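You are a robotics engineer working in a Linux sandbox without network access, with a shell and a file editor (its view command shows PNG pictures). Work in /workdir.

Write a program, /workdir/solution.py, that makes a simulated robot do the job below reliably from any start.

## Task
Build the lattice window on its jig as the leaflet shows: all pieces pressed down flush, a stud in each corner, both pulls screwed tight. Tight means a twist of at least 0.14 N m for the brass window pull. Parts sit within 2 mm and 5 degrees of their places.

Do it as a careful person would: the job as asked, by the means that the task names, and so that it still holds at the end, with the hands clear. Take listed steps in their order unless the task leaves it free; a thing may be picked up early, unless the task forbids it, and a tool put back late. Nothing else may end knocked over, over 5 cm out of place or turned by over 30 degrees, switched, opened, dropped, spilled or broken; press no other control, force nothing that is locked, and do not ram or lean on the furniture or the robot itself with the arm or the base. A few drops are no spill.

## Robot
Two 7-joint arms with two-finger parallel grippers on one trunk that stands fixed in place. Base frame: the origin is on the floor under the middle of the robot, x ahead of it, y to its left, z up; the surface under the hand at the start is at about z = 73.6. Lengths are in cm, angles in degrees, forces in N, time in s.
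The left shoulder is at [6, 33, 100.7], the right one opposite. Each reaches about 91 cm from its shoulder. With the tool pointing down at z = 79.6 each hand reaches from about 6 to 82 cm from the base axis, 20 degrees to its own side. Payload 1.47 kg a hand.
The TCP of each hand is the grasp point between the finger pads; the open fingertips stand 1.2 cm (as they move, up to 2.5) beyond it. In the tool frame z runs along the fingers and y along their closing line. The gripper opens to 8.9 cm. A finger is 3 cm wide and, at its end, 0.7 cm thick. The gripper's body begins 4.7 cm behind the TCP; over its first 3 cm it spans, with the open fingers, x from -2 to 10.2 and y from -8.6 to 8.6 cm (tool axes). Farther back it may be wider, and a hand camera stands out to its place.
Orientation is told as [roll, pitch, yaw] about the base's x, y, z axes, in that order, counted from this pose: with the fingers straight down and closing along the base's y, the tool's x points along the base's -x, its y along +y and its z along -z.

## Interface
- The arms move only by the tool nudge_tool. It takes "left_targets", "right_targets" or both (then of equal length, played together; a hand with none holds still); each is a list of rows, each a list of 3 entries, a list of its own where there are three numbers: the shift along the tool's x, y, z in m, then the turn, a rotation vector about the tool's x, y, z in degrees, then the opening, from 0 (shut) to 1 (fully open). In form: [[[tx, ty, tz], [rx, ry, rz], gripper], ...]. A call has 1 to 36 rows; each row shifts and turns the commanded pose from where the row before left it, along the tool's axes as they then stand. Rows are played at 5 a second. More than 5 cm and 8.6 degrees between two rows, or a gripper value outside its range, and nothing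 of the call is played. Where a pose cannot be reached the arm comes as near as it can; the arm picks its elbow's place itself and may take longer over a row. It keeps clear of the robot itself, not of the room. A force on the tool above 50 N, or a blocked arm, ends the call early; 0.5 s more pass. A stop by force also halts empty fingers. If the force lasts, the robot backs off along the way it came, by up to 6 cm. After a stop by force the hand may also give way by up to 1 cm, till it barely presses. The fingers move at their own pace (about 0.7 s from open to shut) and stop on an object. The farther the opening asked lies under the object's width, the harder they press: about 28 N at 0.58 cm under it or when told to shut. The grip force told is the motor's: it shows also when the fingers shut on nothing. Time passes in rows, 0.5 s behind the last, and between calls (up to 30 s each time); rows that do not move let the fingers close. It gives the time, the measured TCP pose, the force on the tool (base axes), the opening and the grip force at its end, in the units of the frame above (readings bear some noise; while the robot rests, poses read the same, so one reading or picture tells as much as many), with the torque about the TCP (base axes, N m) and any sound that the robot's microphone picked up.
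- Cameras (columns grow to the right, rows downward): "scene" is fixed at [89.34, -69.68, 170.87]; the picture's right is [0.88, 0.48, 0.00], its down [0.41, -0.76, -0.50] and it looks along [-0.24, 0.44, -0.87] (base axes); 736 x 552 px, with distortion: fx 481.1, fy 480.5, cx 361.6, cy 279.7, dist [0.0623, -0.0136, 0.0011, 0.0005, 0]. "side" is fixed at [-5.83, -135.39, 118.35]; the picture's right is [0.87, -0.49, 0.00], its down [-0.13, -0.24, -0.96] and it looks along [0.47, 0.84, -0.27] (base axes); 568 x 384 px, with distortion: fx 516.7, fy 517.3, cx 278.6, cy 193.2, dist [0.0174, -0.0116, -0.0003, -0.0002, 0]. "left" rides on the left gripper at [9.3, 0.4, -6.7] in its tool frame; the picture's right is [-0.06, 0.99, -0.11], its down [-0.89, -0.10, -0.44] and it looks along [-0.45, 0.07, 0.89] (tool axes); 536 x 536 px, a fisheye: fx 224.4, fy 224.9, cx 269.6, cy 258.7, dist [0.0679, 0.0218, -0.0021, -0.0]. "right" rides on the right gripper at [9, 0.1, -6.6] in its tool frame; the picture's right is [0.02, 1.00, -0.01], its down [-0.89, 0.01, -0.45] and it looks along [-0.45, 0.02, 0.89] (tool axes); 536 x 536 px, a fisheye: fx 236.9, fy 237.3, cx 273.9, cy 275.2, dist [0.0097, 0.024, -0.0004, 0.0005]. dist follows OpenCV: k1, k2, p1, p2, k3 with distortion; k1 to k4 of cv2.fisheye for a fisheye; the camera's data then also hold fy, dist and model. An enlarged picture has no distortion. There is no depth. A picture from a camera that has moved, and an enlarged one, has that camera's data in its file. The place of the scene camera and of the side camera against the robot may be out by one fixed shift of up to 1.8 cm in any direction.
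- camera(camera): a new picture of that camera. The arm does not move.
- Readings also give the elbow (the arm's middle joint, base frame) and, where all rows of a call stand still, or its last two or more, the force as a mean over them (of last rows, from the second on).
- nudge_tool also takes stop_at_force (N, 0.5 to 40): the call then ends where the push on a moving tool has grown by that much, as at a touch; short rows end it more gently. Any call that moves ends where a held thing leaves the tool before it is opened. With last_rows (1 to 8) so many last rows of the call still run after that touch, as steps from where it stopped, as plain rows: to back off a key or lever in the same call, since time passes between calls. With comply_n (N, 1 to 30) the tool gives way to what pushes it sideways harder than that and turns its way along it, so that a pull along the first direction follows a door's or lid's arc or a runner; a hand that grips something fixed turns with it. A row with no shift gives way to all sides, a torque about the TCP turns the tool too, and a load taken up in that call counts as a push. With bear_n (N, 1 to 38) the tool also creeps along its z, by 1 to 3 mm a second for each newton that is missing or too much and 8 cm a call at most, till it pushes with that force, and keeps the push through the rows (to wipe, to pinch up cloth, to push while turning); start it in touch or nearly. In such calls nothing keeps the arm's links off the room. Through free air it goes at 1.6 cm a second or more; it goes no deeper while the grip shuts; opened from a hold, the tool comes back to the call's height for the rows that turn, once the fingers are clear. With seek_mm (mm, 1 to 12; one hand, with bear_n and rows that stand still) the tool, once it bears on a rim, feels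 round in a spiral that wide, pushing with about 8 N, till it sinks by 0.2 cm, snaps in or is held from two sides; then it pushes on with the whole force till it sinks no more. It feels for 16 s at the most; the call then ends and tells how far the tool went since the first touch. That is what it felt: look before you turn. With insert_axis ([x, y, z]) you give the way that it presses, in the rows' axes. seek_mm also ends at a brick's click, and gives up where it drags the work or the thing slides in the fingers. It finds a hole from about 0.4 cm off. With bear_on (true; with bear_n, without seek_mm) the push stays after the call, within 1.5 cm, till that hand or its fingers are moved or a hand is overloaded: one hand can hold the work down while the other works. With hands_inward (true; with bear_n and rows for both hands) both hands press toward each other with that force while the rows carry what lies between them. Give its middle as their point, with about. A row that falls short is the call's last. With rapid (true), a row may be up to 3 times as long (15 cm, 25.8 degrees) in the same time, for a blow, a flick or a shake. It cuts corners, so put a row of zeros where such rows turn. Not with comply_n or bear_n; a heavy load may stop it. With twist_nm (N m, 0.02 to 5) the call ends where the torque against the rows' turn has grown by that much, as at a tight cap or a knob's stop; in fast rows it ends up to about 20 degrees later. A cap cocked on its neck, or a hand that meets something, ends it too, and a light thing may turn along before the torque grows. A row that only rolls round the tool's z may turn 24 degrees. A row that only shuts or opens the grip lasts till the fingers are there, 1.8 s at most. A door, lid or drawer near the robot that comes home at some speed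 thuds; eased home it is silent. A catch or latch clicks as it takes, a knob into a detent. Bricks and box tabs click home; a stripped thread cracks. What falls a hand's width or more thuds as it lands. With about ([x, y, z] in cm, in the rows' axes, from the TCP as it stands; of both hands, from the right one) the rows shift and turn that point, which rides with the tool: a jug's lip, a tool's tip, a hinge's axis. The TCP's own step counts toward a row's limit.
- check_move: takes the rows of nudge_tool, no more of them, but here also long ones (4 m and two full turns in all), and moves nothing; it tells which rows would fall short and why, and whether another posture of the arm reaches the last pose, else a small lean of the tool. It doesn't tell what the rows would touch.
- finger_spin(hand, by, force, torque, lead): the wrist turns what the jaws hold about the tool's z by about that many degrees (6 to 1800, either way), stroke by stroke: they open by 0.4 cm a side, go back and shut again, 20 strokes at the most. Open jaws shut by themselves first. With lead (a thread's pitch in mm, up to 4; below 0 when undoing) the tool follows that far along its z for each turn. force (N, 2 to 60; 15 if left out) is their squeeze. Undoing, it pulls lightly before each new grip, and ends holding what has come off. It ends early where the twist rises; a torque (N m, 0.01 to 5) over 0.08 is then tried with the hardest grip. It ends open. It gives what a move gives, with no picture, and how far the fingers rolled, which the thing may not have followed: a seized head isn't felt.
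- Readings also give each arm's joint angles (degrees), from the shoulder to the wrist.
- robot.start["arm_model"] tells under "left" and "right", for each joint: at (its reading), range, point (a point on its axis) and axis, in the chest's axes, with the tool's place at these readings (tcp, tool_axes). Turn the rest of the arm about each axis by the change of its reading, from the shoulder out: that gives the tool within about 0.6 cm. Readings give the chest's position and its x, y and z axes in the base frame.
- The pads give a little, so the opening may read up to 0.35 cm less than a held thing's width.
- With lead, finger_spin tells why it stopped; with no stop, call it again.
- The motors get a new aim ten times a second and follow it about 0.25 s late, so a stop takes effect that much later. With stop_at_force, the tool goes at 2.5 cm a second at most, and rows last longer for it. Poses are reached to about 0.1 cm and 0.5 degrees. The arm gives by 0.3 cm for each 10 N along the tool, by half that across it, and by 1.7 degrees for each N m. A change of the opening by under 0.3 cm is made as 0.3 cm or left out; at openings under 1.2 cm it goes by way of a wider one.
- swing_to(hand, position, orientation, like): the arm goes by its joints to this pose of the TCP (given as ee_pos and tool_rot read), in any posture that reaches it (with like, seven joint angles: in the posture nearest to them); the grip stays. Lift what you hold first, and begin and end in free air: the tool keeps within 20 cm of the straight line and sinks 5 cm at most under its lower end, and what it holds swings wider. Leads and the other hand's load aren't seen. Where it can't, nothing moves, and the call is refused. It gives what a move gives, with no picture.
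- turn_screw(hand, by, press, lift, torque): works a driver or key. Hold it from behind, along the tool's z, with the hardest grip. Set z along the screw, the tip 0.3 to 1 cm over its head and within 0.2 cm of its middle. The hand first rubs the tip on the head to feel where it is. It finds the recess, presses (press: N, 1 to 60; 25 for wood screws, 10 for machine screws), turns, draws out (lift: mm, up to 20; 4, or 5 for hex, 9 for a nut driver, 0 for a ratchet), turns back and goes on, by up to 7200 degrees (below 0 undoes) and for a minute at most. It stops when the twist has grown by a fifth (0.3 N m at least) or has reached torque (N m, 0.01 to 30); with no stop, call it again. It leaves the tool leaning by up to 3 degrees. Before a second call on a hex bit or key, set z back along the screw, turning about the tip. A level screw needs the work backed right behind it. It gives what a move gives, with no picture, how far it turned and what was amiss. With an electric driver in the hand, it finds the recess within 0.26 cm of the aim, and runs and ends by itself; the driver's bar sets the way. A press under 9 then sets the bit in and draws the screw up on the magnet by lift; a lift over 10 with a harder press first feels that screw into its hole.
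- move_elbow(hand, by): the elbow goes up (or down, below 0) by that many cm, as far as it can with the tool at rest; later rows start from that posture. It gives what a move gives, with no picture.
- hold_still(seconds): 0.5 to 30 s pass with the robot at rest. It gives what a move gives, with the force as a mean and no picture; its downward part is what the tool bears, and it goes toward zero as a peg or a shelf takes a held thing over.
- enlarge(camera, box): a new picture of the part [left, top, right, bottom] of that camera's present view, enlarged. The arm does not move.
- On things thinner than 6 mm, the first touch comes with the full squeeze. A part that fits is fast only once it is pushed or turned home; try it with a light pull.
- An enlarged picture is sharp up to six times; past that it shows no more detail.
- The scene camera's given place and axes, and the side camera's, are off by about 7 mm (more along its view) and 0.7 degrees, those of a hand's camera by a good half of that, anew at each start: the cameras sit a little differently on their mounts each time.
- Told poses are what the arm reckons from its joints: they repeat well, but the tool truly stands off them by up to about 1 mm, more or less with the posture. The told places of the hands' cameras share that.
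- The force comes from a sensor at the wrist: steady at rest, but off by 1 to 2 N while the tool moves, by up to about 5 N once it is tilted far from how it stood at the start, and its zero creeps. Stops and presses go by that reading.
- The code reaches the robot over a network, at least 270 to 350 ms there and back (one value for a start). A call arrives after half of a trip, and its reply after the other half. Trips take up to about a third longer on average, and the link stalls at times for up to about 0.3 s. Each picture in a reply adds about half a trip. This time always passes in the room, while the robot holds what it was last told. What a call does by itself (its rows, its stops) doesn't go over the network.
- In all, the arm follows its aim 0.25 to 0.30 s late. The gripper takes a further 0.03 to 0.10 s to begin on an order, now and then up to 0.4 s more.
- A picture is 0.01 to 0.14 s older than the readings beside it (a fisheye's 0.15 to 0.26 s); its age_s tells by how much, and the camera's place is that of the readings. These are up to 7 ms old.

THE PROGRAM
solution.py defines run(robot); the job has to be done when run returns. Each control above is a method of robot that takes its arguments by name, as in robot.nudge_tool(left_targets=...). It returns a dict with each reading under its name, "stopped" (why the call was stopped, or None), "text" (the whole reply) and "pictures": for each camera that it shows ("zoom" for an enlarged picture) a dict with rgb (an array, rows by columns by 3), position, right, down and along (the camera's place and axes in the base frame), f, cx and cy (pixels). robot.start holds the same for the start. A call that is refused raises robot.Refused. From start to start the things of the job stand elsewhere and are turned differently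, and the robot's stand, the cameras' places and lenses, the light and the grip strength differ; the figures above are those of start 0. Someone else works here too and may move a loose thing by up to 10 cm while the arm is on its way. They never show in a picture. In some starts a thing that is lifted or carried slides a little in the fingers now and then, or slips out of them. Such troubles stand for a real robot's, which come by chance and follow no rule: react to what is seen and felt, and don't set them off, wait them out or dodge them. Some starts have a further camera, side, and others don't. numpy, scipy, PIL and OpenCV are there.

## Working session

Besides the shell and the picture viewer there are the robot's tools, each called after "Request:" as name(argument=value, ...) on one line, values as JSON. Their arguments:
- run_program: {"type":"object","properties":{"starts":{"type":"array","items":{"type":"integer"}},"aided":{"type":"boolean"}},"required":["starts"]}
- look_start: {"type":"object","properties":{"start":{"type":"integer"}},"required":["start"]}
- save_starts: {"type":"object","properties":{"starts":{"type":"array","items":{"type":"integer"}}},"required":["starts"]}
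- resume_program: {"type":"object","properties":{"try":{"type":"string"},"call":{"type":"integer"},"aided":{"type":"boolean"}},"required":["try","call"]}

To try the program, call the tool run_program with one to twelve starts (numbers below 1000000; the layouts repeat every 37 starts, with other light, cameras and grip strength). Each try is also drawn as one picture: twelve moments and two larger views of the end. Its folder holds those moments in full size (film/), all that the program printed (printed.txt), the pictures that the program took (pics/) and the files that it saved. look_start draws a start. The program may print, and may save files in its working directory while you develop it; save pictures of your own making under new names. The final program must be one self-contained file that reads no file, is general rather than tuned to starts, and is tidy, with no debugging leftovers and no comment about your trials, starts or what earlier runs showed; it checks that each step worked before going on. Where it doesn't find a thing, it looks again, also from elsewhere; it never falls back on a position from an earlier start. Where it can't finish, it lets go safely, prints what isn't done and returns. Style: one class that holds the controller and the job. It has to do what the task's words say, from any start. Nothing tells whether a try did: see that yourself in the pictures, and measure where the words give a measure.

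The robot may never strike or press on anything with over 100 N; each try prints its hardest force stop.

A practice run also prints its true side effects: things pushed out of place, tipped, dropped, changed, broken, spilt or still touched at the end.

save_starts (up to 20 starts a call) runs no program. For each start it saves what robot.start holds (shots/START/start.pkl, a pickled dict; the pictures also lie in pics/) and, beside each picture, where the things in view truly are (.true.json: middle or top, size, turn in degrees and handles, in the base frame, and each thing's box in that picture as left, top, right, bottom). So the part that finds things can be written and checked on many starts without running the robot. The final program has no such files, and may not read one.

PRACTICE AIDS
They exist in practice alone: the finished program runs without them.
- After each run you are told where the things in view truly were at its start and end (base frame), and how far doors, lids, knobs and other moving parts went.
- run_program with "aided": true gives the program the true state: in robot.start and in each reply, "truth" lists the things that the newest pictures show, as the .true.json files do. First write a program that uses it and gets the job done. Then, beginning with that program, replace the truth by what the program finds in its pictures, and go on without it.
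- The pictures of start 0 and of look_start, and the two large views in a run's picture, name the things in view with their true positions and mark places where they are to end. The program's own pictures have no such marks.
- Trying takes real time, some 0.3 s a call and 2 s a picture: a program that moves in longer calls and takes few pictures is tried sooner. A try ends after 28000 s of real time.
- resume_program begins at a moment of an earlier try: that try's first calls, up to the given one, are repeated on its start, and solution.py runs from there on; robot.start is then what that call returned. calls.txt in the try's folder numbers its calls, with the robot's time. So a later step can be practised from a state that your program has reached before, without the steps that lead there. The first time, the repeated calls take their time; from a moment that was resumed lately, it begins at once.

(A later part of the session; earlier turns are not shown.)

View /workdir/m1.png

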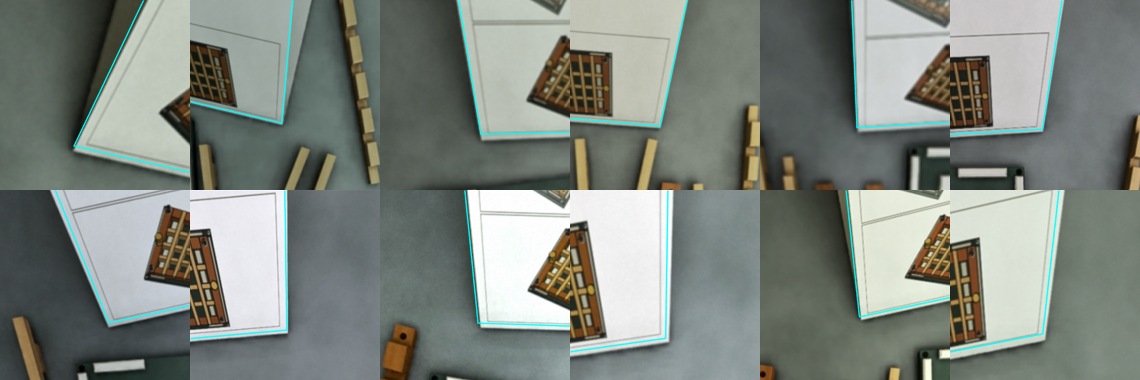

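Request:
run_program(starts=[9,14,15,16,17,18,19,41,42,43])

```text
start 9: the program ran to its end; ended at 1385 s after 610 calls; force stops 0; side effects: none; picture: runs/026_start9/film.png
truly, at the start (base frame, cm): long frame piece middle [69.5, -55.5, 75.7], turned 5.0 degrees; long frame piece middle [62.0, 24.0, 75.7], turned -179.0 degrees; long lattice bar middle [84.2, -46.8, 75.7], turned -166.0 degrees; long lattice bar middle [67.9, 17.4, 75.7], turned -168.0 degrees; long lattice bar middle [66.3, 11.4, 75.7], turned -177.0 degrees; short frame piece middle [70.0, -61.4, 75.7], turned -179.0 degrees; short frame piece middle [60.2, 33.2, 75.7], turned -7.0 degrees; short lattice bar middle [45.0, -36.0, 75.7], turned 88.0 degrees; short lattice bar middle [62.7, -40.8, 75.7], turned -17.0 degrees; short lattice bar middle [61.5, 28.5, 75.7], turned -2.0 degrees; short lattice bar middle [63.7, -36.8, 75.7], turned 160.0 degrees; short lattice bar middle [63.3, -27.4, 75.7], turned -174.0 degrees; iron corner stud middle [47.7, 9.7, 76.3], turned 10.0 degrees; iron corner stud middle [52.2, -11.6, 76.3], turned -77.0 degrees; iron corner stud middle [52.6, -22.4, 76.3], turned -90.0 degrees; iron corner stud middle [50.3, 18.2, 76.3], turned -26.0 degrees
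truly, at the end (base frame, cm): long frame piece middle [75.1, -8.1, 76.9], turned 92.0 degrees; long frame piece middle [55.4, -8.7, 76.9], turned 92.0 degrees; long lattice bar middle [69.9, -8.3, 76.9], turned -88.0 degrees; long lattice bar middle [65.3, -8.4, 76.9], turned 92.0 degrees; long lattice bar middle [60.7, -8.5, 76.9], turned 92.0 degrees; short frame piece middle [65.7, -22.2, 76.9], turned -178.0 degrees; short frame piece middle [64.8, 5.4, 76.9], turned 2.0 degrees; short lattice bar middle [65.3, -8.4, 76.9], turned -178.0 degrees; short lattice bar middle [65.5, -17.2, 76.9], turned 2.0 degrees; short lattice bar middle [65.0, 0.4, 76.9], turned 2.0 degrees; short lattice bar middle [65.4, -12.8, 76.9], turned -178.0 degrees; short lattice bar middle [65.1, -4.0, 76.9], turned -178.0 degrees; iron corner stud middle [55.0, 5.1, 77.7], turned -51.0 degrees; iron corner stud middle [75.5, -21.9, 77.7], turned -60.0 degrees; iron corner stud middle [74.7, 5.6, 77.7], turned -98.0 degrees; iron corner stud middle [55.9, -22.5, 77.7], turned -43.0 degrees
ealign [ 0.11 -0.29 -0.22]
The window is built.
                                                                                                                                                                                                                                                                                                                                                                                                                                                                                                                                                                                                                                                                                                                                                                                                                                                                                                                                                                                                                                                                                                                                                                                                                                                                                                           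                                                                                                                                                                                                                                                                                                                                                                                                                                                                                                                                                                                                                                                                                                                                                                                                                                                                                                                                                                                                                                                                                                                                                                                                                                       .

start 14: the program ran to its end; ended at 2043 s after 968 calls; force stops 0; side effects: none; picture: runs/026_start14/film.png
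truly, at the start (base frame, cm): long frame piece middle [63.4, -18.9, 74.8], turned -167.0 degrees; long frame piece middle [59.7, 27.2, 74.8], turned -6.0 degrees; long lattice bar middle [61.4, -53.7, 74.8], turned 166.0 degrees; long lattice bar middle [60.6, -39.5, 74.8], turned 173.0 degrees; long lattice bar middle [60.4, 49.5, 74.8], turned -170.0 degrees; short frame piece middle [73.0, -33.1, 74.8], turned -171.0 degrees; short frame piece middle [66.1, -29.5, 74.8], turned -172.0 degrees; short lattice bar middle [67.5, 34.3, 74.8], turned -173.0 degrees; short lattice bar middle [59.7, 21.5, 74.8], turned -174.0 degrees; short lattice bar middle [70.4, -23.5, 74.8], turned 1.0 degrees; short lattice bar middle [63.8, 38.2, 74.8], turned -177.0 degrees; short lattice bar middle [63.9, -46.9, 74.8], turned 2.0 degrees; iron corner stud middle [48.2, -14.5, 75.4], turned -79.0 degrees; iron corner stud middle [66.0, -14.3, 75.4], turned 40.0 degrees; iron corner stud middle [43.9, -5.7, 75.4], turned 161.0 degrees; iron corner stud middle [51.2, 5.2, 75.4], turned -155.0 degrees
truly, at the end (base frame, cm): long frame piece middle [55.1, 2.3, 76.0], turned -88.0 degrees; long frame piece middle [74.8, 3.1, 76.0], turned -88.0 degrees; long lattice bar middle [60.4, 2.5, 76.0], turned -88.0 degrees; long lattice bar middle [69.6, 2.9, 76.0], turned 92.0 degrees; long lattice bar middle [65.0, 2.7, 76.0], turned 92.0 degrees; short frame piece middle [65.6, -11.1, 76.0], turned -178.0 degrees; short frame piece middle [64.4, 16.5, 76.0], turned -178.0 degrees; short lattice bar middle [64.8, 7.1, 76.0], turned -178.0 degrees; short lattice bar middle [65.0, 2.7, 76.0], turned -178.0 degrees; short lattice bar middle [65.1, -1.7, 76.0], turned 2.0 degrees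; short lattice bar middle [64.6, 11.5, 76.0], turned -178.0 degrees; short lattice bar middle [65.3, -6.1, 76.0], turned 2.0 degrees; iron corner stud middle [55.8, -11.5, 76.8], turned -44.0 degrees; iron corner stud middle [54.6, 16.1, 76.8], turned -7.0 degrees; iron corner stud middle [75.4, -10.7, 76.8], turned 158.0 degrees; iron corner stud middle [74.2, 16.9, 76.8], turned 138.0 degrees
ealign [-0.11 -0.27  0.21]
The window is built.
                                                                                                                                                                                                                                                                                                                                                                                                                                                                                                                                                                                                                                                                                                                                                                                                                                                                                                                                                                                                                                                                                                                                                                                                                                                                                                                                                                                                                                                                                                                                                                                                                                                                                                                                                                                                                                                                                                                                                                                                                                 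                                                                                                                                                                                                                                                                                                                                                                                                                                                                                                                 .

start 15: the program ran to its end; ended at 1824 s after 810 calls; force stops 0; side effects: none; picture: runs/026_start15/film.png
truly, at the start (base frame, cm): long frame piece middle [58.3, -64.8, 74.7], turned 1.0 degrees; long frame piece middle [56.7, 35.2, 74.7], turned 171.0 degrees; long lattice bar middle [59.4, 17.0, 74.7], turned 1.0 degrees; long lattice bar middle [58.1, 21.3, 74.7], turned -1.0 degrees; long lattice bar middle [52.7, -70.3, 74.7], turned -173.0 degrees; short frame piece middle [55.7, -33.8, 74.7], turned 1.0 degrees; short frame piece middle [58.5, -42.0, 74.7], turned -2.0 degrees; short lattice bar middle [61.3, -49.9, 74.7], turned -1.0 degrees; short lattice bar middle [54.2, 6.2, 74.7], turned 175.0 degrees; short lattice bar middle [54.6, -54.0, 74.7], turned -7.0 degrees; short lattice bar middle [51.5, -58.3, 74.7], turned -11.0 degrees; short lattice bar middle [59.7, 12.2, 74.7], turned -177.0 degrees; iron corner stud middle [42.0, 17.5, 75.3], turned 144.0 degrees; iron corner stud middle [38.7, -18.8, 75.3], turned 17.0 degrees; iron corner stud middle [39.0, -36.1, 75.3], turned -41.0 degrees; iron corner stud middle [47.3, -18.6, 75.3], turned -59.0 degrees
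truly, at the end (base frame, cm): long frame piece middle [70.5, -15.7, 75.9], turned 86.0 degrees; long frame piece middle [50.9, -14.5, 75.9], turned 86.0 degrees; long lattice bar middle [56.1, -14.8, 75.9], turned -94.0 degrees; long lattice bar middle [60.7, -15.1, 75.9], turned -94.0 degrees; long lattice bar middle [65.3, -15.4, 75.9], turned -94.0 degrees; short frame piece middle [61.5, -1.3, 75.9], turned -4.0 degrees; short frame piece middle [59.8, -28.9, 75.9], turned -4.0 degrees; short lattice bar middle [60.7, -15.1, 75.9], turned -4.0 degrees; short lattice bar middle [60.9, -10.7, 75.9], turned 176.0 degrees; short lattice bar middle [60.4, -19.5, 75.9], turned -4.0 degrees; short lattice bar middle [60.1, -23.9, 75.9], turned -4.0 degrees; short lattice bar middle [61.2, -6.3, 75.9], turned 176.0 degrees; iron corner stud middle [51.8, -0.7, 76.7], turned 139.0 degrees; iron corner stud middle [69.6, -29.5, 76.7], turned 5.0 degrees; iron corner stud middle [50.0, -28.2, 76.7], turned -48.0 degrees; iron corner stud middle [71.3, -2.0, 76.7], turned -30.0 degrees
.02 [-0.6, -0.2, 1.3] None
The window is built.
                                                                                                                                                                                                                                                                                                                                                                                                                                                                                                                                                                                                                                                                                                                                                                                                                                                                                                                                                                                                                                                                                                                                                                                                                                                                                                   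                                                                                                                                                                                                                                                                                                                                                                                                                                                                                                                                                                                                                                                                                                                                                                                                                                                                                                                                                                                                                                                                                                                                                                                                                                               .

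start 16: the program ran to its end; ended at 1651 s after 723 calls; force stops 0; side effects: none; picture: runs/026_start16/film.png
truly, at the start (base frame, cm): long frame piece middle [68.4, 25.3, 75.2], turned 0.0 degrees; long frame piece middle [64.5, 30.4, 75.2], turned 0.0 degrees; long lattice bar middle [49.9, -31.6, 75.2], turned 91.0 degrees; long lattice bar middle [67.7, -45.4, 75.2], turned -167.0 degrees; long lattice bar middle [69.8, -24.8, 75.2], turned -169.0 degrees; short frame piece middle [66.5, -19.5, 75.2], turned 16.0 degrees; short frame piece middle [68.1, -39.5, 75.2], turned -174.0 degrees; short lattice bar middle [67.4, 34.4, 75.2], turned 2.0 degrees; short lattice bar middle [80.9, -29.4, 75.2], turned 9.0 degrees; short lattice bar middle [69.4, -56.1, 75.2], turned 178.0 degrees; short lattice bar middle [71.6, 53.2, 75.2], turned -160.0 degrees; short lattice bar middle [67.9, 39.7, 75.2], turned -2.0 degrees; iron corner stud middle [47.7, -5.1, 75.8], turned 117.0 degrees; iron corner stud middle [53.8, -15.5, 75.8], turned -175.0 degrees; iron corner stud middle [49.9, 25.2, 75.8], turned 76.0 degrees; iron corner stud middle [68.2, -34.6, 75.8], turned -39.0 degrees
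truly, at the end (base frame, cm): long frame piece middle [60.3, 3.6, 76.4], turned -88.0 degrees; long frame piece middle [79.9, 4.3, 76.4], turned -88.0 degrees; long lattice bar middle [74.8, 4.1, 76.4], turned 92.0 degrees; long lattice bar middle [65.6, 3.8, 76.4], turned 92.0 degrees; long lattice bar middle [70.2, 4.0, 76.4], turned -88.0 degrees; short frame piece middle [69.6, 17.7, 76.4], turned 2.0 degrees; short frame piece middle [70.7, -9.9, 76.4], turned -178.0 degrees; short lattice bar middle [70.1, 3.9, 76.4], turned 2.0 degrees; short lattice bar middle [70.3, -0.5, 76.4], turned 2.0 degrees; short lattice bar middle [70.5, -4.9, 76.4], turned -178.0 degrees; short lattice bar middle [70.0, 8.3, 76.4], turned -178.0 degrees; short lattice bar middle [69.8, 12.7, 76.4], turned 2.0 degrees; iron corner stud middle [79.4, 18.1, 77.2], turned 149.0 degrees; iron corner stud middle [59.8, 17.3, 77.2], turned -148.0 degrees; iron corner stud middle [80.5, -9.5, 77.2], turned 11.0 degrees; iron corner stud middle [60.9, -10.2, 77.2], turned -20.0 degrees
-0.0 [-0.6, 0.2, 2.1] None
The window is built.
                                                                                                                                                                                                                                                                                                                                                                                                                                                                                                                                                                                                                                                                                                                                                                                                                                                                                                                                                                                                                                                                                                                                                                                                                                                                                                                   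                                                                                                                                                                                                                                                                                                                                                                                                                                                                                                                                                                                                                                                                                                                                                                                                                                                                                                                                                                                                                                                                                                                                                                                                                               .

start 17: the program ran to its end; ended at 1641 s after 720 calls; force stops 0; side effects: none; picture: runs/026_start17/film.png
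truly, at the start (base frame, cm): long frame piece middle [61.5, 7.9, 74.7], turned -3.0 degrees; long frame piece middle [66.4, 32.0, 74.7], turned -4.0 degrees; long lattice bar middle [58.0, -65.6, 74.7], turned -9.0 degrees; long lattice bar middle [64.1, 17.3, 74.7], turned 169.0 degrees; long lattice bar middle [72.5, 42.2, 74.7], turned 12.0 degrees; short frame piece middle [77.2, -51.7, 74.7], turned -11.0 degrees; short frame piece middle [64.5, -40.9, 74.7], turned 178.0 degrees; short lattice bar middle [62.7, -36.1, 74.7], turned 173.0 degrees; short lattice bar middle [59.6, -46.5, 74.7], turned 6.0 degrees; short lattice bar middle [63.9, 22.7, 74.7], turned 163.0 degrees; short lattice bar middle [57.8, -30.5, 74.7], turned 170.0 degrees; short lattice bar middle [61.6, -57.6, 74.7], turned 14.0 degrees; iron corner stud middle [46.0, -11.7, 75.3], turned 21.0 degrees; iron corner stud middle [48.6, -36.5, 75.3], turned -22.0 degrees; iron corner stud middle [43.9, -15.7, 75.3], turned 42.0 degrees; iron corner stud middle [45.9, -40.2, 75.3], turned -77.0 degrees
truly, at the end (base frame, cm): long frame piece middle [76.6, -11.6, 75.9], turned 88.0 degrees; long frame piece middle [57.0, -10.9, 75.9], turned -92.0 degrees; long lattice bar middle [71.4, -11.4, 75.9], turned -92.0 degrees; long lattice bar middle [62.2, -11.1, 75.9], turned 88.0 degrees; long lattice bar middle [66.8, -11.3, 75.9], turned -92.0 degrees; short frame piece middle [67.3, 2.5, 75.9], turned -2.0 degrees; short frame piece middle [66.4, -25.0, 75.9], turned 178.0 degrees; short lattice bar middle [66.8, -11.2, 75.9], turned 178.0 degrees; short lattice bar middle [66.7, -15.6, 75.9], turned -2.0 degrees; short lattice bar middle [67.1, -2.4, 75.9], turned 178.0 degrees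; short lattice bar middle [67.0, -6.8, 75.9], turned 178.0 degrees; short lattice bar middle [66.5, -20.0, 75.9], turned -2.0 degrees; iron corner stud middle [77.1, 2.2, 76.7], turned -12.0 degrees; iron corner stud middle [76.2, -25.3, 76.7], turned -11.0 degrees; iron corner stud middle [57.5, 2.9, 76.7], turned 59.0 degrees; iron corner stud middle [56.6, -24.7, 76.7], turned -47.0 degrees
 0.05 [0.5, 0.3, 0.9] None
The window is built.
                                                                                                                                                                                                                                                                                                                                                                                                                                                                                                                                                                                                                                                                                                                                                                                                                                                                                                                                                                                                                                                                                                                                                                                                                                                                                                                                                                                                                                                                                                                                                                                                                                                                                                                                                                                                                                                                                                                                                                                                                                  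                                                                                                                                                                                                                                                                                                                                                                                                                                                                                                                .

start 18: the program ran to its end; ended at 2724 s after 1447 calls; force stops 0; side effects: none; picture: runs/026_start18/film.png
truly, at the start (base frame, cm): long frame piece middle [58.3, -35.4, 74.5], turned 179.0 degrees; long frame piece middle [61.8, 25.0, 74.5], turned -4.0 degrees; long lattice bar middle [63.9, 30.9, 74.5], turned 2.0 degrees; long lattice bar middle [65.4, -27.5, 74.5], turned -6.0 degrees; long lattice bar middle [68.8, 49.8, 74.5], turned 34.0 degrees; short frame piece middle [54.8, -41.1, 74.5], turned -175.0 degrees; short frame piece middle [67.1, 35.4, 74.5], turned 177.0 degrees; short lattice bar middle [63.7, -31.6, 74.5], turned 0.0 degrees; short lattice bar middle [57.1, 19.6, 74.5], turned -173.0 degrees; short lattice bar middle [65.8, -18.9, 74.5], turned 4.0 degrees; short lattice bar middle [69.8, -54.0, 74.5], turned -2.0 degrees; short lattice bar middle [59.0, -47.2, 74.5], turned 9.0 degrees; iron corner stud middle [44.9, -6.3, 75.1], turned 67.0 degrees; iron corner stud middle [51.5, -21.0, 75.1], turned -79.0 degrees; iron corner stud middle [44.1, -13.2, 75.1], turned -140.0 degrees; iron corner stud middle [43.4, 11.5, 75.1], turned -79.0 degrees
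truly, at the end (base frame, cm): long frame piece middle [76.6, -0.8, 75.7], turned -90.0 degrees; long frame piece middle [57.0, -0.7, 75.7], turned -90.0 degrees; long lattice bar middle [62.2, -0.7, 75.7], turned -90.0 degrees; long lattice bar middle [71.4, -0.8, 75.7], turned 90.0 degrees; long lattice bar middle [66.8, -0.7, 75.7], turned -90.0 degrees; short frame piece middle [66.8, -14.5, 75.7], turned 180.0 degrees; short frame piece middle [64.3, 21.8, 74.8], turned -180.0 degrees; short lattice bar middle [66.8, -0.7, 75.7], turned 0.0 degrees; short lattice bar middle [66.9, 8.1, 75.7], turned 180.0 degrees; short lattice bar middle [66.8, 3.7, 75.7], turned 0.0 degrees; short lattice bar middle [66.8, -9.5, 75.7], turned 0.0 degrees; short lattice bar middle [66.8, -5.1, 75.7], turned 0.0 degrees; iron corner stud middle [76.6, -14.6, 76.5], turned 66.0 degrees; iron corner stud middle [54.7, 20.0, 74.6], turned 16.0 degrees; iron corner stud middle [57.0, -14.5, 76.5], turned -154.0 degrees; iron corner stud middle [74.1, 20.6, 74.7], turned 1.0 degrees
[('pull', 1)] views 437
Not built in: 1 x pull.
                                                                                                                                                                                                                                                                                                                                                                                                                                                                                                                                                                                                                                                                                                                                                                                                                                                                                                                                                                                                                                                                                                                                                                                                                                                                                                                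                                                                                                                                                                                                                                                                                                                                                                                                                                                                                                                                                                                                                                                                                                                                                                                                                                                                                                                                                                                                                                                                                                                                                                                                                                  .

start 19: the program ran to its end; ended at 1934 s after 911 calls; force stops 0; side effects: none; picture: runs/026_start19/film.png
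truly, at the start (base frame, cm): long frame piece middle [60.8, 31.6, 75.8], turned -7.0 degrees; long frame piece middle [64.3, 50.9, 75.8], turned -180.0 degrees; long lattice bar middle [58.9, 62.1, 75.8], turned 12.0 degrees; long lattice bar middle [58.4, 45.2, 75.8], turned 3.0 degrees; long lattice bar middle [77.1, -37.6, 75.8], turned 177.0 degrees; short frame piece middle [50.2, -20.2, 75.8], turned -91.0 degrees; short frame piece middle [73.1, 42.0, 75.8], turned -166.0 degrees; short lattice bar middle [65.1, -21.8, 75.8], turned 6.0 degrees; short lattice bar middle [69.8, -25.6, 75.8], turned 11.0 degrees; short lattice bar middle [75.9, -47.6, 75.8], turned 4.0 degrees; short lattice bar middle [69.3, -31.6, 75.8], turned -1.0 degrees; short lattice bar middle [65.7, -16.8, 75.8], turned -5.0 degrees; iron corner stud middle [51.5, 37.1, 76.4], turned -22.0 degrees; iron corner stud middle [66.9, 27.2, 76.4], turned -63.0 degrees; iron corner stud middle [53.4, 4.0, 76.4], turned 177.0 degrees; iron corner stud middle [61.1, -11.2, 76.4], turned -6.0 degrees
truly, at the end (base frame, cm): long frame piece middle [57.4, 9.0, 77.0], turned -84.0 degrees; long frame piece middle [76.9, 10.9, 77.0], turned 96.0 degrees; long lattice bar middle [71.8, 10.4, 77.0], turned -84.0 degrees; long lattice bar middle [67.2, 9.9, 77.0], turned -84.0 degrees; long lattice bar middle [62.6, 9.5, 77.0], turned -84.0 degrees; short frame piece middle [68.6, -3.8, 77.0], turned 5.0 degrees; short frame piece middle [65.8, 23.7, 77.0], turned -174.0 degrees; short lattice bar middle [66.7, 14.3, 77.0], turned 6.0 degrees; short lattice bar middle [67.2, 9.9, 77.0], turned 6.0 degrees; short lattice bar middle [68.0, 1.2, 77.0], turned 6.0 degrees; short lattice bar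 middle [67.6, 5.6, 77.0], turned 6.0 degrees; short lattice bar middle [66.3, 18.7, 77.0], turned 6.0 degrees; iron corner stud middle [56.1, 22.7, 77.8], turned -35.0 degrees; iron corner stud middle [75.6, 24.7, 77.8], turned 16.0 degrees; iron corner stud middle [58.8, -4.7, 77.8], turned 163.0 degrees; iron corner stud middle [78.3, -2.8, 77.8], turned -164.0 degrees
ealign [ 0.24 -0.33 -0.28]
The window is built.
                                                                                                                                                                                                                                                                                                                                                                                                                                                                                                                                                                                                                                                                                                                                                                                                                                                                                                                                                                                                                                                                                                                                                                                                                                                                                                                                                                                                                                                                                                                                                                                                                                                                                                                                                                                                                                                                                                                                                                                                                                                         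                                                                                                                                                                                                                                                                                                                                                                                                                                                                                         .

start 41: the program ran to its end; ended at 1655 s after 750 calls; force stops 0; side effects: none; picture: runs/026_start41/film.png
truly, at the start (base frame, cm): long frame piece middle [71.9, 9.9, 74.9], turned -9.0 degrees; long frame piece middle [77.6, 37.0, 74.9], turned 23.0 degrees; long lattice bar middle [70.1, 15.2, 74.9], turned 171.0 degrees; long lattice bar middle [69.3, 25.9, 74.9], turned -13.0 degrees; long lattice bar middle [67.5, -50.0, 74.9], turned 171.0 degrees; short frame piece middle [60.7, -29.5, 74.9], turned 172.0 degrees; short frame piece middle [64.0, 21.2, 74.9], turned -1.0 degrees; short lattice bar middle [64.8, -40.4, 74.9], turned -5.0 degrees; short lattice bar middle [65.9, -43.9, 74.9], turned -4.0 degrees; short lattice bar middle [61.1, -35.3, 74.9], turned -174.0 degrees; short lattice bar middle [65.4, -53.1, 74.9], turned -11.0 degrees; short lattice bar middle [54.5, -64.9, 74.9], turned -164.0 degrees; iron corner stud middle [57.3, -6.0, 75.5], turned -7.0 degrees; iron corner stud middle [52.1, 9.5, 75.5], turned -136.0 degrees; iron corner stud middle [47.7, 3.4, 75.5], turned 20.0 degrees; iron corner stud middle [48.0, -12.5, 75.5], turned 0.0 degrees
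truly, at the end (base frame, cm): long frame piece middle [80.0, -10.7, 76.1], turned 88.0 degrees; long frame piece middle [60.4, -9.8, 76.1], turned -92.0 degrees; long lattice bar middle [74.9, -10.4, 76.1], turned -92.0 degrees; long lattice bar middle [65.7, -10.0, 76.1], turned -92.0 degrees; long lattice bar middle [70.3, -10.2, 76.1], turned -92.0 degrees; short frame piece middle [69.7, -24.0, 76.1], turned 177.0 degrees; short frame piece middle [70.9, 3.6, 76.1], turned -2.0 degrees; short lattice bar middle [70.4, -5.8, 76.1], turned -2.0 degrees; short lattice bar middle [70.2, -10.2, 76.1], turned -2.0 degrees; short lattice bar middle [70.6, -1.4, 76.1], turned 178.0 degrees; short lattice bar middle [70.0, -14.6, 76.1], turned -2.0 degrees; short lattice bar middle [69.9, -19.0, 76.1], turned 178.0 degrees; iron corner stud middle [80.7, 3.1, 76.9], turned -29.0 degrees; iron corner stud middle [59.9, -23.6, 76.9], turned -174.0 degrees; iron corner stud middle [61.0, 4.0, 76.9], turned 8.0 degrees; iron corner stud middle [79.5, -24.4, 76.9], turned -12.0 degrees
.09 [-1.9, -2.2, 2.7] None
The window is built.
                                                                                                                                                                                                                                                                                                                                                                                                                                                                                                                                                                                                                                                                                                                                                                                                                                                                                                                                                                                                                                                                                                                                                                                                                                                                                                     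                                                                                                                                                                                                                                                                                                                                                                                                                                                                                                                                                                                                                                                                                                                                                                                                                                                                                                                                                                                                                                                                                                                                                                                                                                             .

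start 42: the program ran to its end; ended at 1478 s after 684 calls; force stops 0; side effects: none; picture: runs/026_start42/film.png
truly, at the start (base frame, cm): long frame piece middle [55.8, 28.9, 75.1], turned -13.0 degrees; long frame piece middle [54.8, -57.9, 75.1], turned -3.0 degrees; long lattice bar middle [49.7, -51.2, 75.1], turned 165.0 degrees; long lattice bar middle [61.0, 21.2, 75.1], turned 2.0 degrees; long lattice bar middle [50.3, -36.9, 75.1], turned 179.0 degrees; short frame piece middle [48.3, -46.1, 75.1], turned 169.0 degrees; short frame piece middle [54.5, 7.0, 75.1], turned -172.0 degrees; short lattice bar middle [52.8, -31.6, 75.1], turned 173.0 degrees; short lattice bar middle [52.6, -40.0, 75.1], turned -180.0 degrees; short lattice bar middle [68.4, 34.3, 75.1], turned -29.0 degrees; short lattice bar middle [58.0, -73.6, 75.1], turned -26.0 degrees; short lattice bar middle [57.2, 15.3, 75.1], turned -177.0 degrees; iron corner stud middle [39.6, 17.3, 75.7], turned 159.0 degrees; iron corner stud middle [56.1, 11.6, 75.7], turned 141.0 degrees; iron corner stud middle [34.9, -11.4, 75.7], turned -7.0 degrees; iron corner stud middle [35.1, -17.4, 75.7], turned 102.0 degrees
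truly, at the end (base frame, cm): long frame piece middle [47.3, -13.3, 76.3], turned -96.0 degrees; long frame piece middle [66.8, -15.2, 76.3], turned 84.0 degrees; long lattice bar middle [61.6, -14.7, 76.3], turned -96.0 degrees; long lattice bar middle [57.0, -14.2, 76.3], turned -96.0 degrees; long lattice bar middle [52.5, -13.8, 76.3], turned -96.0 degrees; short frame piece middle [55.7, -28.0, 76.3], turned 174.0 degrees; short frame piece middle [58.4, -0.5, 76.3], turned 174.0 degrees; short lattice bar middle [57.1, -14.2, 76.3], turned 174.0 degrees; short lattice bar middle [56.6, -18.6, 76.3], turned 174.0 degrees; short lattice bar middle [57.9, -5.5, 76.3], turned -6.0 degrees; short lattice bar middle [56.1, -23.0, 76.3], turned -6.0 degrees; short lattice bar middle [57.5, -9.9, 76.3], turned 174.0 degrees; iron corner stud middle [65.4, -29.0, 77.1], turned 111.0 degrees; iron corner stud middle [48.7, 0.5, 77.1], turned 111.0 degrees; iron corner stud middle [68.2, -1.5, 77.1], turned -15.0 degrees; iron corner stud middle [45.9, -27.0, 77.1], turned 94.0 degrees
 0.02 [0.2, 1.1, 1.0] None
The window is built.
                                                                                                                                                                                                                                                                                                                                                                                                                                                                                                                                                                                                                                                                                                                                                                                                                                                                                                                                                                                                                                                                                                                                                                                                                                                                                                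                                                                                                                                                                                                                                                                                                                                                                                                                                                                                                                                                                                                                                                                                                                                                                                                                                                                                                                                                                                                                                                                                                                                                                                                                                                  .

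start 43: the program ran to its end; ended at 1855 s after 848 calls; force stops 0; side effects: none; picture: runs/026_start43/film.png
truly, at the start (base frame, cm): long frame piece middle [61.2, -41.0, 75.7], turned 35.0 degrees; long frame piece middle [52.6, 29.9, 75.7], turned 1.0 degrees; long lattice bar middle [55.0, 37.1, 75.7], turned -4.0 degrees; long lattice bar middle [55.8, 49.9, 75.7], turned 2.0 degrees; long lattice bar middle [58.7, 42.8, 75.7], turned 3.0 degrees; short frame piece middle [49.3, 22.5, 75.7], turned -167.0 degrees; short frame piece middle [55.8, -24.3, 75.7], turned -2.0 degrees; short lattice bar middle [60.1, -57.8, 75.7], turned -7.0 degrees; short lattice bar middle [55.2, -31.4, 75.7], turned -4.0 degrees; short lattice bar middle [35.7, -23.7, 75.7], turned -83.0 degrees; short lattice bar middle [61.6, -17.4, 75.7], turned -6.0 degrees; short lattice bar middle [42.3, -34.6, 75.7], turned -75.0 degrees; iron corner stud middle [55.9, 21.6, 76.3], turned -140.0 degrees; iron corner stud middle [35.4, 18.5, 76.3], turned -22.0 degrees; iron corner stud middle [35.8, -2.3, 76.3], turned -140.0 degrees; iron corner stud middle [44.7, -4.2, 76.3], turned -70.0 degrees
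truly, at the end (base frame, cm): long frame piece middle [48.3, 1.7, 76.9], turned 91.0 degrees; long frame piece middle [67.9, 2.0, 76.9], turned -89.0 degrees; long lattice bar middle [53.5, 1.8, 76.9], turned -89.0 degrees; long lattice bar middle [58.1, 1.9, 76.9], turned -89.0 degrees; long lattice bar middle [62.7, 2.0, 76.9], turned -89.0 degrees; short frame piece middle [57.8, 15.7, 76.9], turned -179.0 degrees; short frame piece middle [58.3, -11.9, 76.9], turned 1.0 degrees; short lattice bar middle [58.2, -6.9, 76.9], turned 1.0 degrees; short lattice bar middle [58.1, 1.9, 76.9], turned 1.0 degrees; short lattice bar middle [57.9, 10.7, 76.9], turned 1.0 degrees; short lattice bar middle [58.0, 6.3, 76.9], turned 1.0 degrees; short lattice bar middle [58.2, -2.5, 76.9], turned 1.0 degrees; iron corner stud middle [48.6, -12.1, 77.7], turned -46.0 degrees; iron corner stud middle [68.2, -11.7, 77.7], turned -60.0 degrees; iron corner stud middle [67.6, 15.8, 77.7], turned 34.0 degrees; iron corner stud middle [48.0, 15.5, 77.7], turned -8.0 degrees
.01 [-0.9, -0.4, 0.5] None
The window is built.
                                                                                                                                                                                                                                                                                                                                                                                                                                                                                                                                                                                                                                                                                                                                                                                                                                                                                                                                                                                                                                                                                                                                                                                                                                                                                                                        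                                                                                                                                                                                                                                                                                                                                                                                                                                                                                                                                                                                                                                                                                                                                                                                                                                                                                                                                                                                                                                                                                                                                                                                                                          .
```

```bash
cd /workdir && ls && wc -l src/*.py && cat pr.sh sm.sh build.sh
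```

```text
__pycache__
build.sh
cal0.pkl
cam.py
ck_s13.pkl
dev.py
devhooks.py
e.py
ed.py
explib.py
jigpos.py
m1.png
meas.py
meas2.py
mont.py
pics
pr.sh
runs
shots
sm.sh
solution.py
src
start0
t1.py
t10.py
t2.py
t3.py
t4.py
t5.py
t6.py
t7.py
t8.py
t9.py
x_drag.py
x_go.py
x_ins.py
x_main.py
x_roll.py
x_small.py
x_spin.py
x_survey.py
   97 src/a_geometry.py
  109 src/b_models.py
  175 src/c_vision.py
  333 src/d_finding.py
   87 src/e_room.py
  356 src/f_control.py
  384 src/g_pieces.py
  224 src/h_small.py
  121 src/i_job.py
 1886 total
#!/bin/bash
# pr.sh run [grep-pattern] [width]
grep -v '^[ _.]*$' /workdir/runs/$1*/printed.txt -h | grep -E "${2:-.}" | cut -c1-${3:-200}
#!/bin/bash
# summary of anomalies
for d in /workdir/runs/$1*; do echo "== $(basename $d)"; grep -v '^[ .]*$' $d/printed.txt | awk '/SETBACK/{print prev} /SETBACK|PUT|STOP|SLID|SOUGHT|screwed|built|missing \[\(|handed|Error/{print; next} /lowered left/{if ($4>0.8) print} /press/{for(i=1;i<NF;i++) if($i=="proud" && ($(i+1)>0.12||$(i+1)<-0.22)) print} {prev=$0}' | cut -c1-${2:-110} | head -${3:-30}; done
#!/bin/bash
# usage: build.sh [extra-main.py [checkpoint.pkl]]  (dev build with logging)
cd /workdir; cat src/*.py $1 devhooks.py > solution.py
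[ -n "$2" ] && echo "_CK='$(base64 -w0 $2)'" >> solution.py
python3 -m py_compile solution.py
```

```bash
cd /workdir && ./pr.sh 026_start18 "screw|screwed|GRIP|LODGED|SETBACK|move pull|press|missing|realign" 220 | tail -70
```

```text
[155]   realign [-0.27 -0.    0.02]
[169] survey missing [] views 7
[382]   realign [-0.24  0.15  0.09]
[641]   realign [0.03 0.25 0.09]
[845]   press right [-9.8  13.8   3.25] pitch 0.0 proud -0.11 [0.0, -0.3, 0.8] None
[887]   press right [ -9.8  -13.8    3.25] pitch 0.0 proud -0.12 [0.5, -0.2, 1.0] None
[933]   press left [ 9.8  13.8   3.25] pitch 10.0 proud -0.1 [0.5, 0.1, 0.8] None
[980]   press right [  9.8  -13.8    3.25] pitch 10.0 proud -0.09 [-0.1, -0.5, 0.8] None
[982] move pull 0.02 from [ 50.61 -31.13  75.95] [0. 0. 1.] to [ 66.87 -14.59  75.87] [0. 0. 1.] 0 4.2
[1033] screw right 0.0 180
[1194]   screwed 1070.8 0.4
[1201]   press right [  0.  -13.8   4.1] pitch 0.0 proud 0.0 [-1.3, -0.8, 1.0] None
[1202] move pull 1.09 from [ 75.65 -24.37  75.95] [0. 0. 1.] to [66.91 13.01 75.87] [0. 0. 1.] 0 4.2
[1242] screw left 0.0 180
[1325]   GRIP 0.0
[1325]   screwed 540.0 0.0
[1328] SETBACK 1 
[1374]   realign [-0.13 -0.23  0.06]
[1413] survey missing [] views 89
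[1413] move pull 19.22 from [72.58 17.47 74.88] [-0.68 -0.73  0.03] to [63.84 22.56 74.86] [-0. -1.  0.] 0 4.8
[1431] SETBACK 2 
[1525] survey missing [] views 116
[1525] move pull 19.86 from [72.57 17.51 74.87] [-0.68 -0.73  0.02] to [59.03 21.2  74.86] [-0.5   0.87  0.  ] 0 4.8
[1544] SETBACK 3 
[1551]   realign [-0.02  0.01 -0.26]
[1579]   realign [-0.03 -0.16  0.22]
[1626] survey missing [] views 146
[1626] move pull 19.94 from [72.55 17.51 74.88] [-0.68 -0.74  0.04] to [71.02 18.16 74.86] [-0.5   0.87  0.  ] 0 4.8
[1644] SETBACK 4 
[1697] survey missing [] views 170
[1697] move pull 17.93 from [72.89 17.43 74.88] [ 0.02 -1.    0.03] to [63.2  23.22 74.86] [-1.  0.  0.] 0 4.2
[1737] SETBACK 5 
[1786] survey missing [] views 188
[1786] move pull 6.25 from [62.8  28.57 74.86] [-0.89  0.46 -0.  ] to [66.82 13.01 75.82] [0. 0. 1.] 0.02 4.2
[1805] SETBACK 6 stopped in row 4 (left hand): the held thing left the tool; the commanded pose i
[1928] survey missing [('pull', 1)] views 203
[2058] survey missing [('pull', 1)] views 240
[2058] SETBACK 7 
[2062]   realign [-0.2  -0.04 -0.2 ]
[2207] survey missing [] views 277
[2222] SETBACK 8 
[2232]   realign [ 0.07 -0.28 -0.02]
[2381] survey missing [('pull', 1)] views 320
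[2429]   realign [-0.04 -0.22  0.13]
[2519] survey missing [('pull', 1)] views 366
[2519] SETBACK 9 
[2628] survey missing [('pull', 1)] views 406
[2715] survey missing [('pull', 1)] views 437
```

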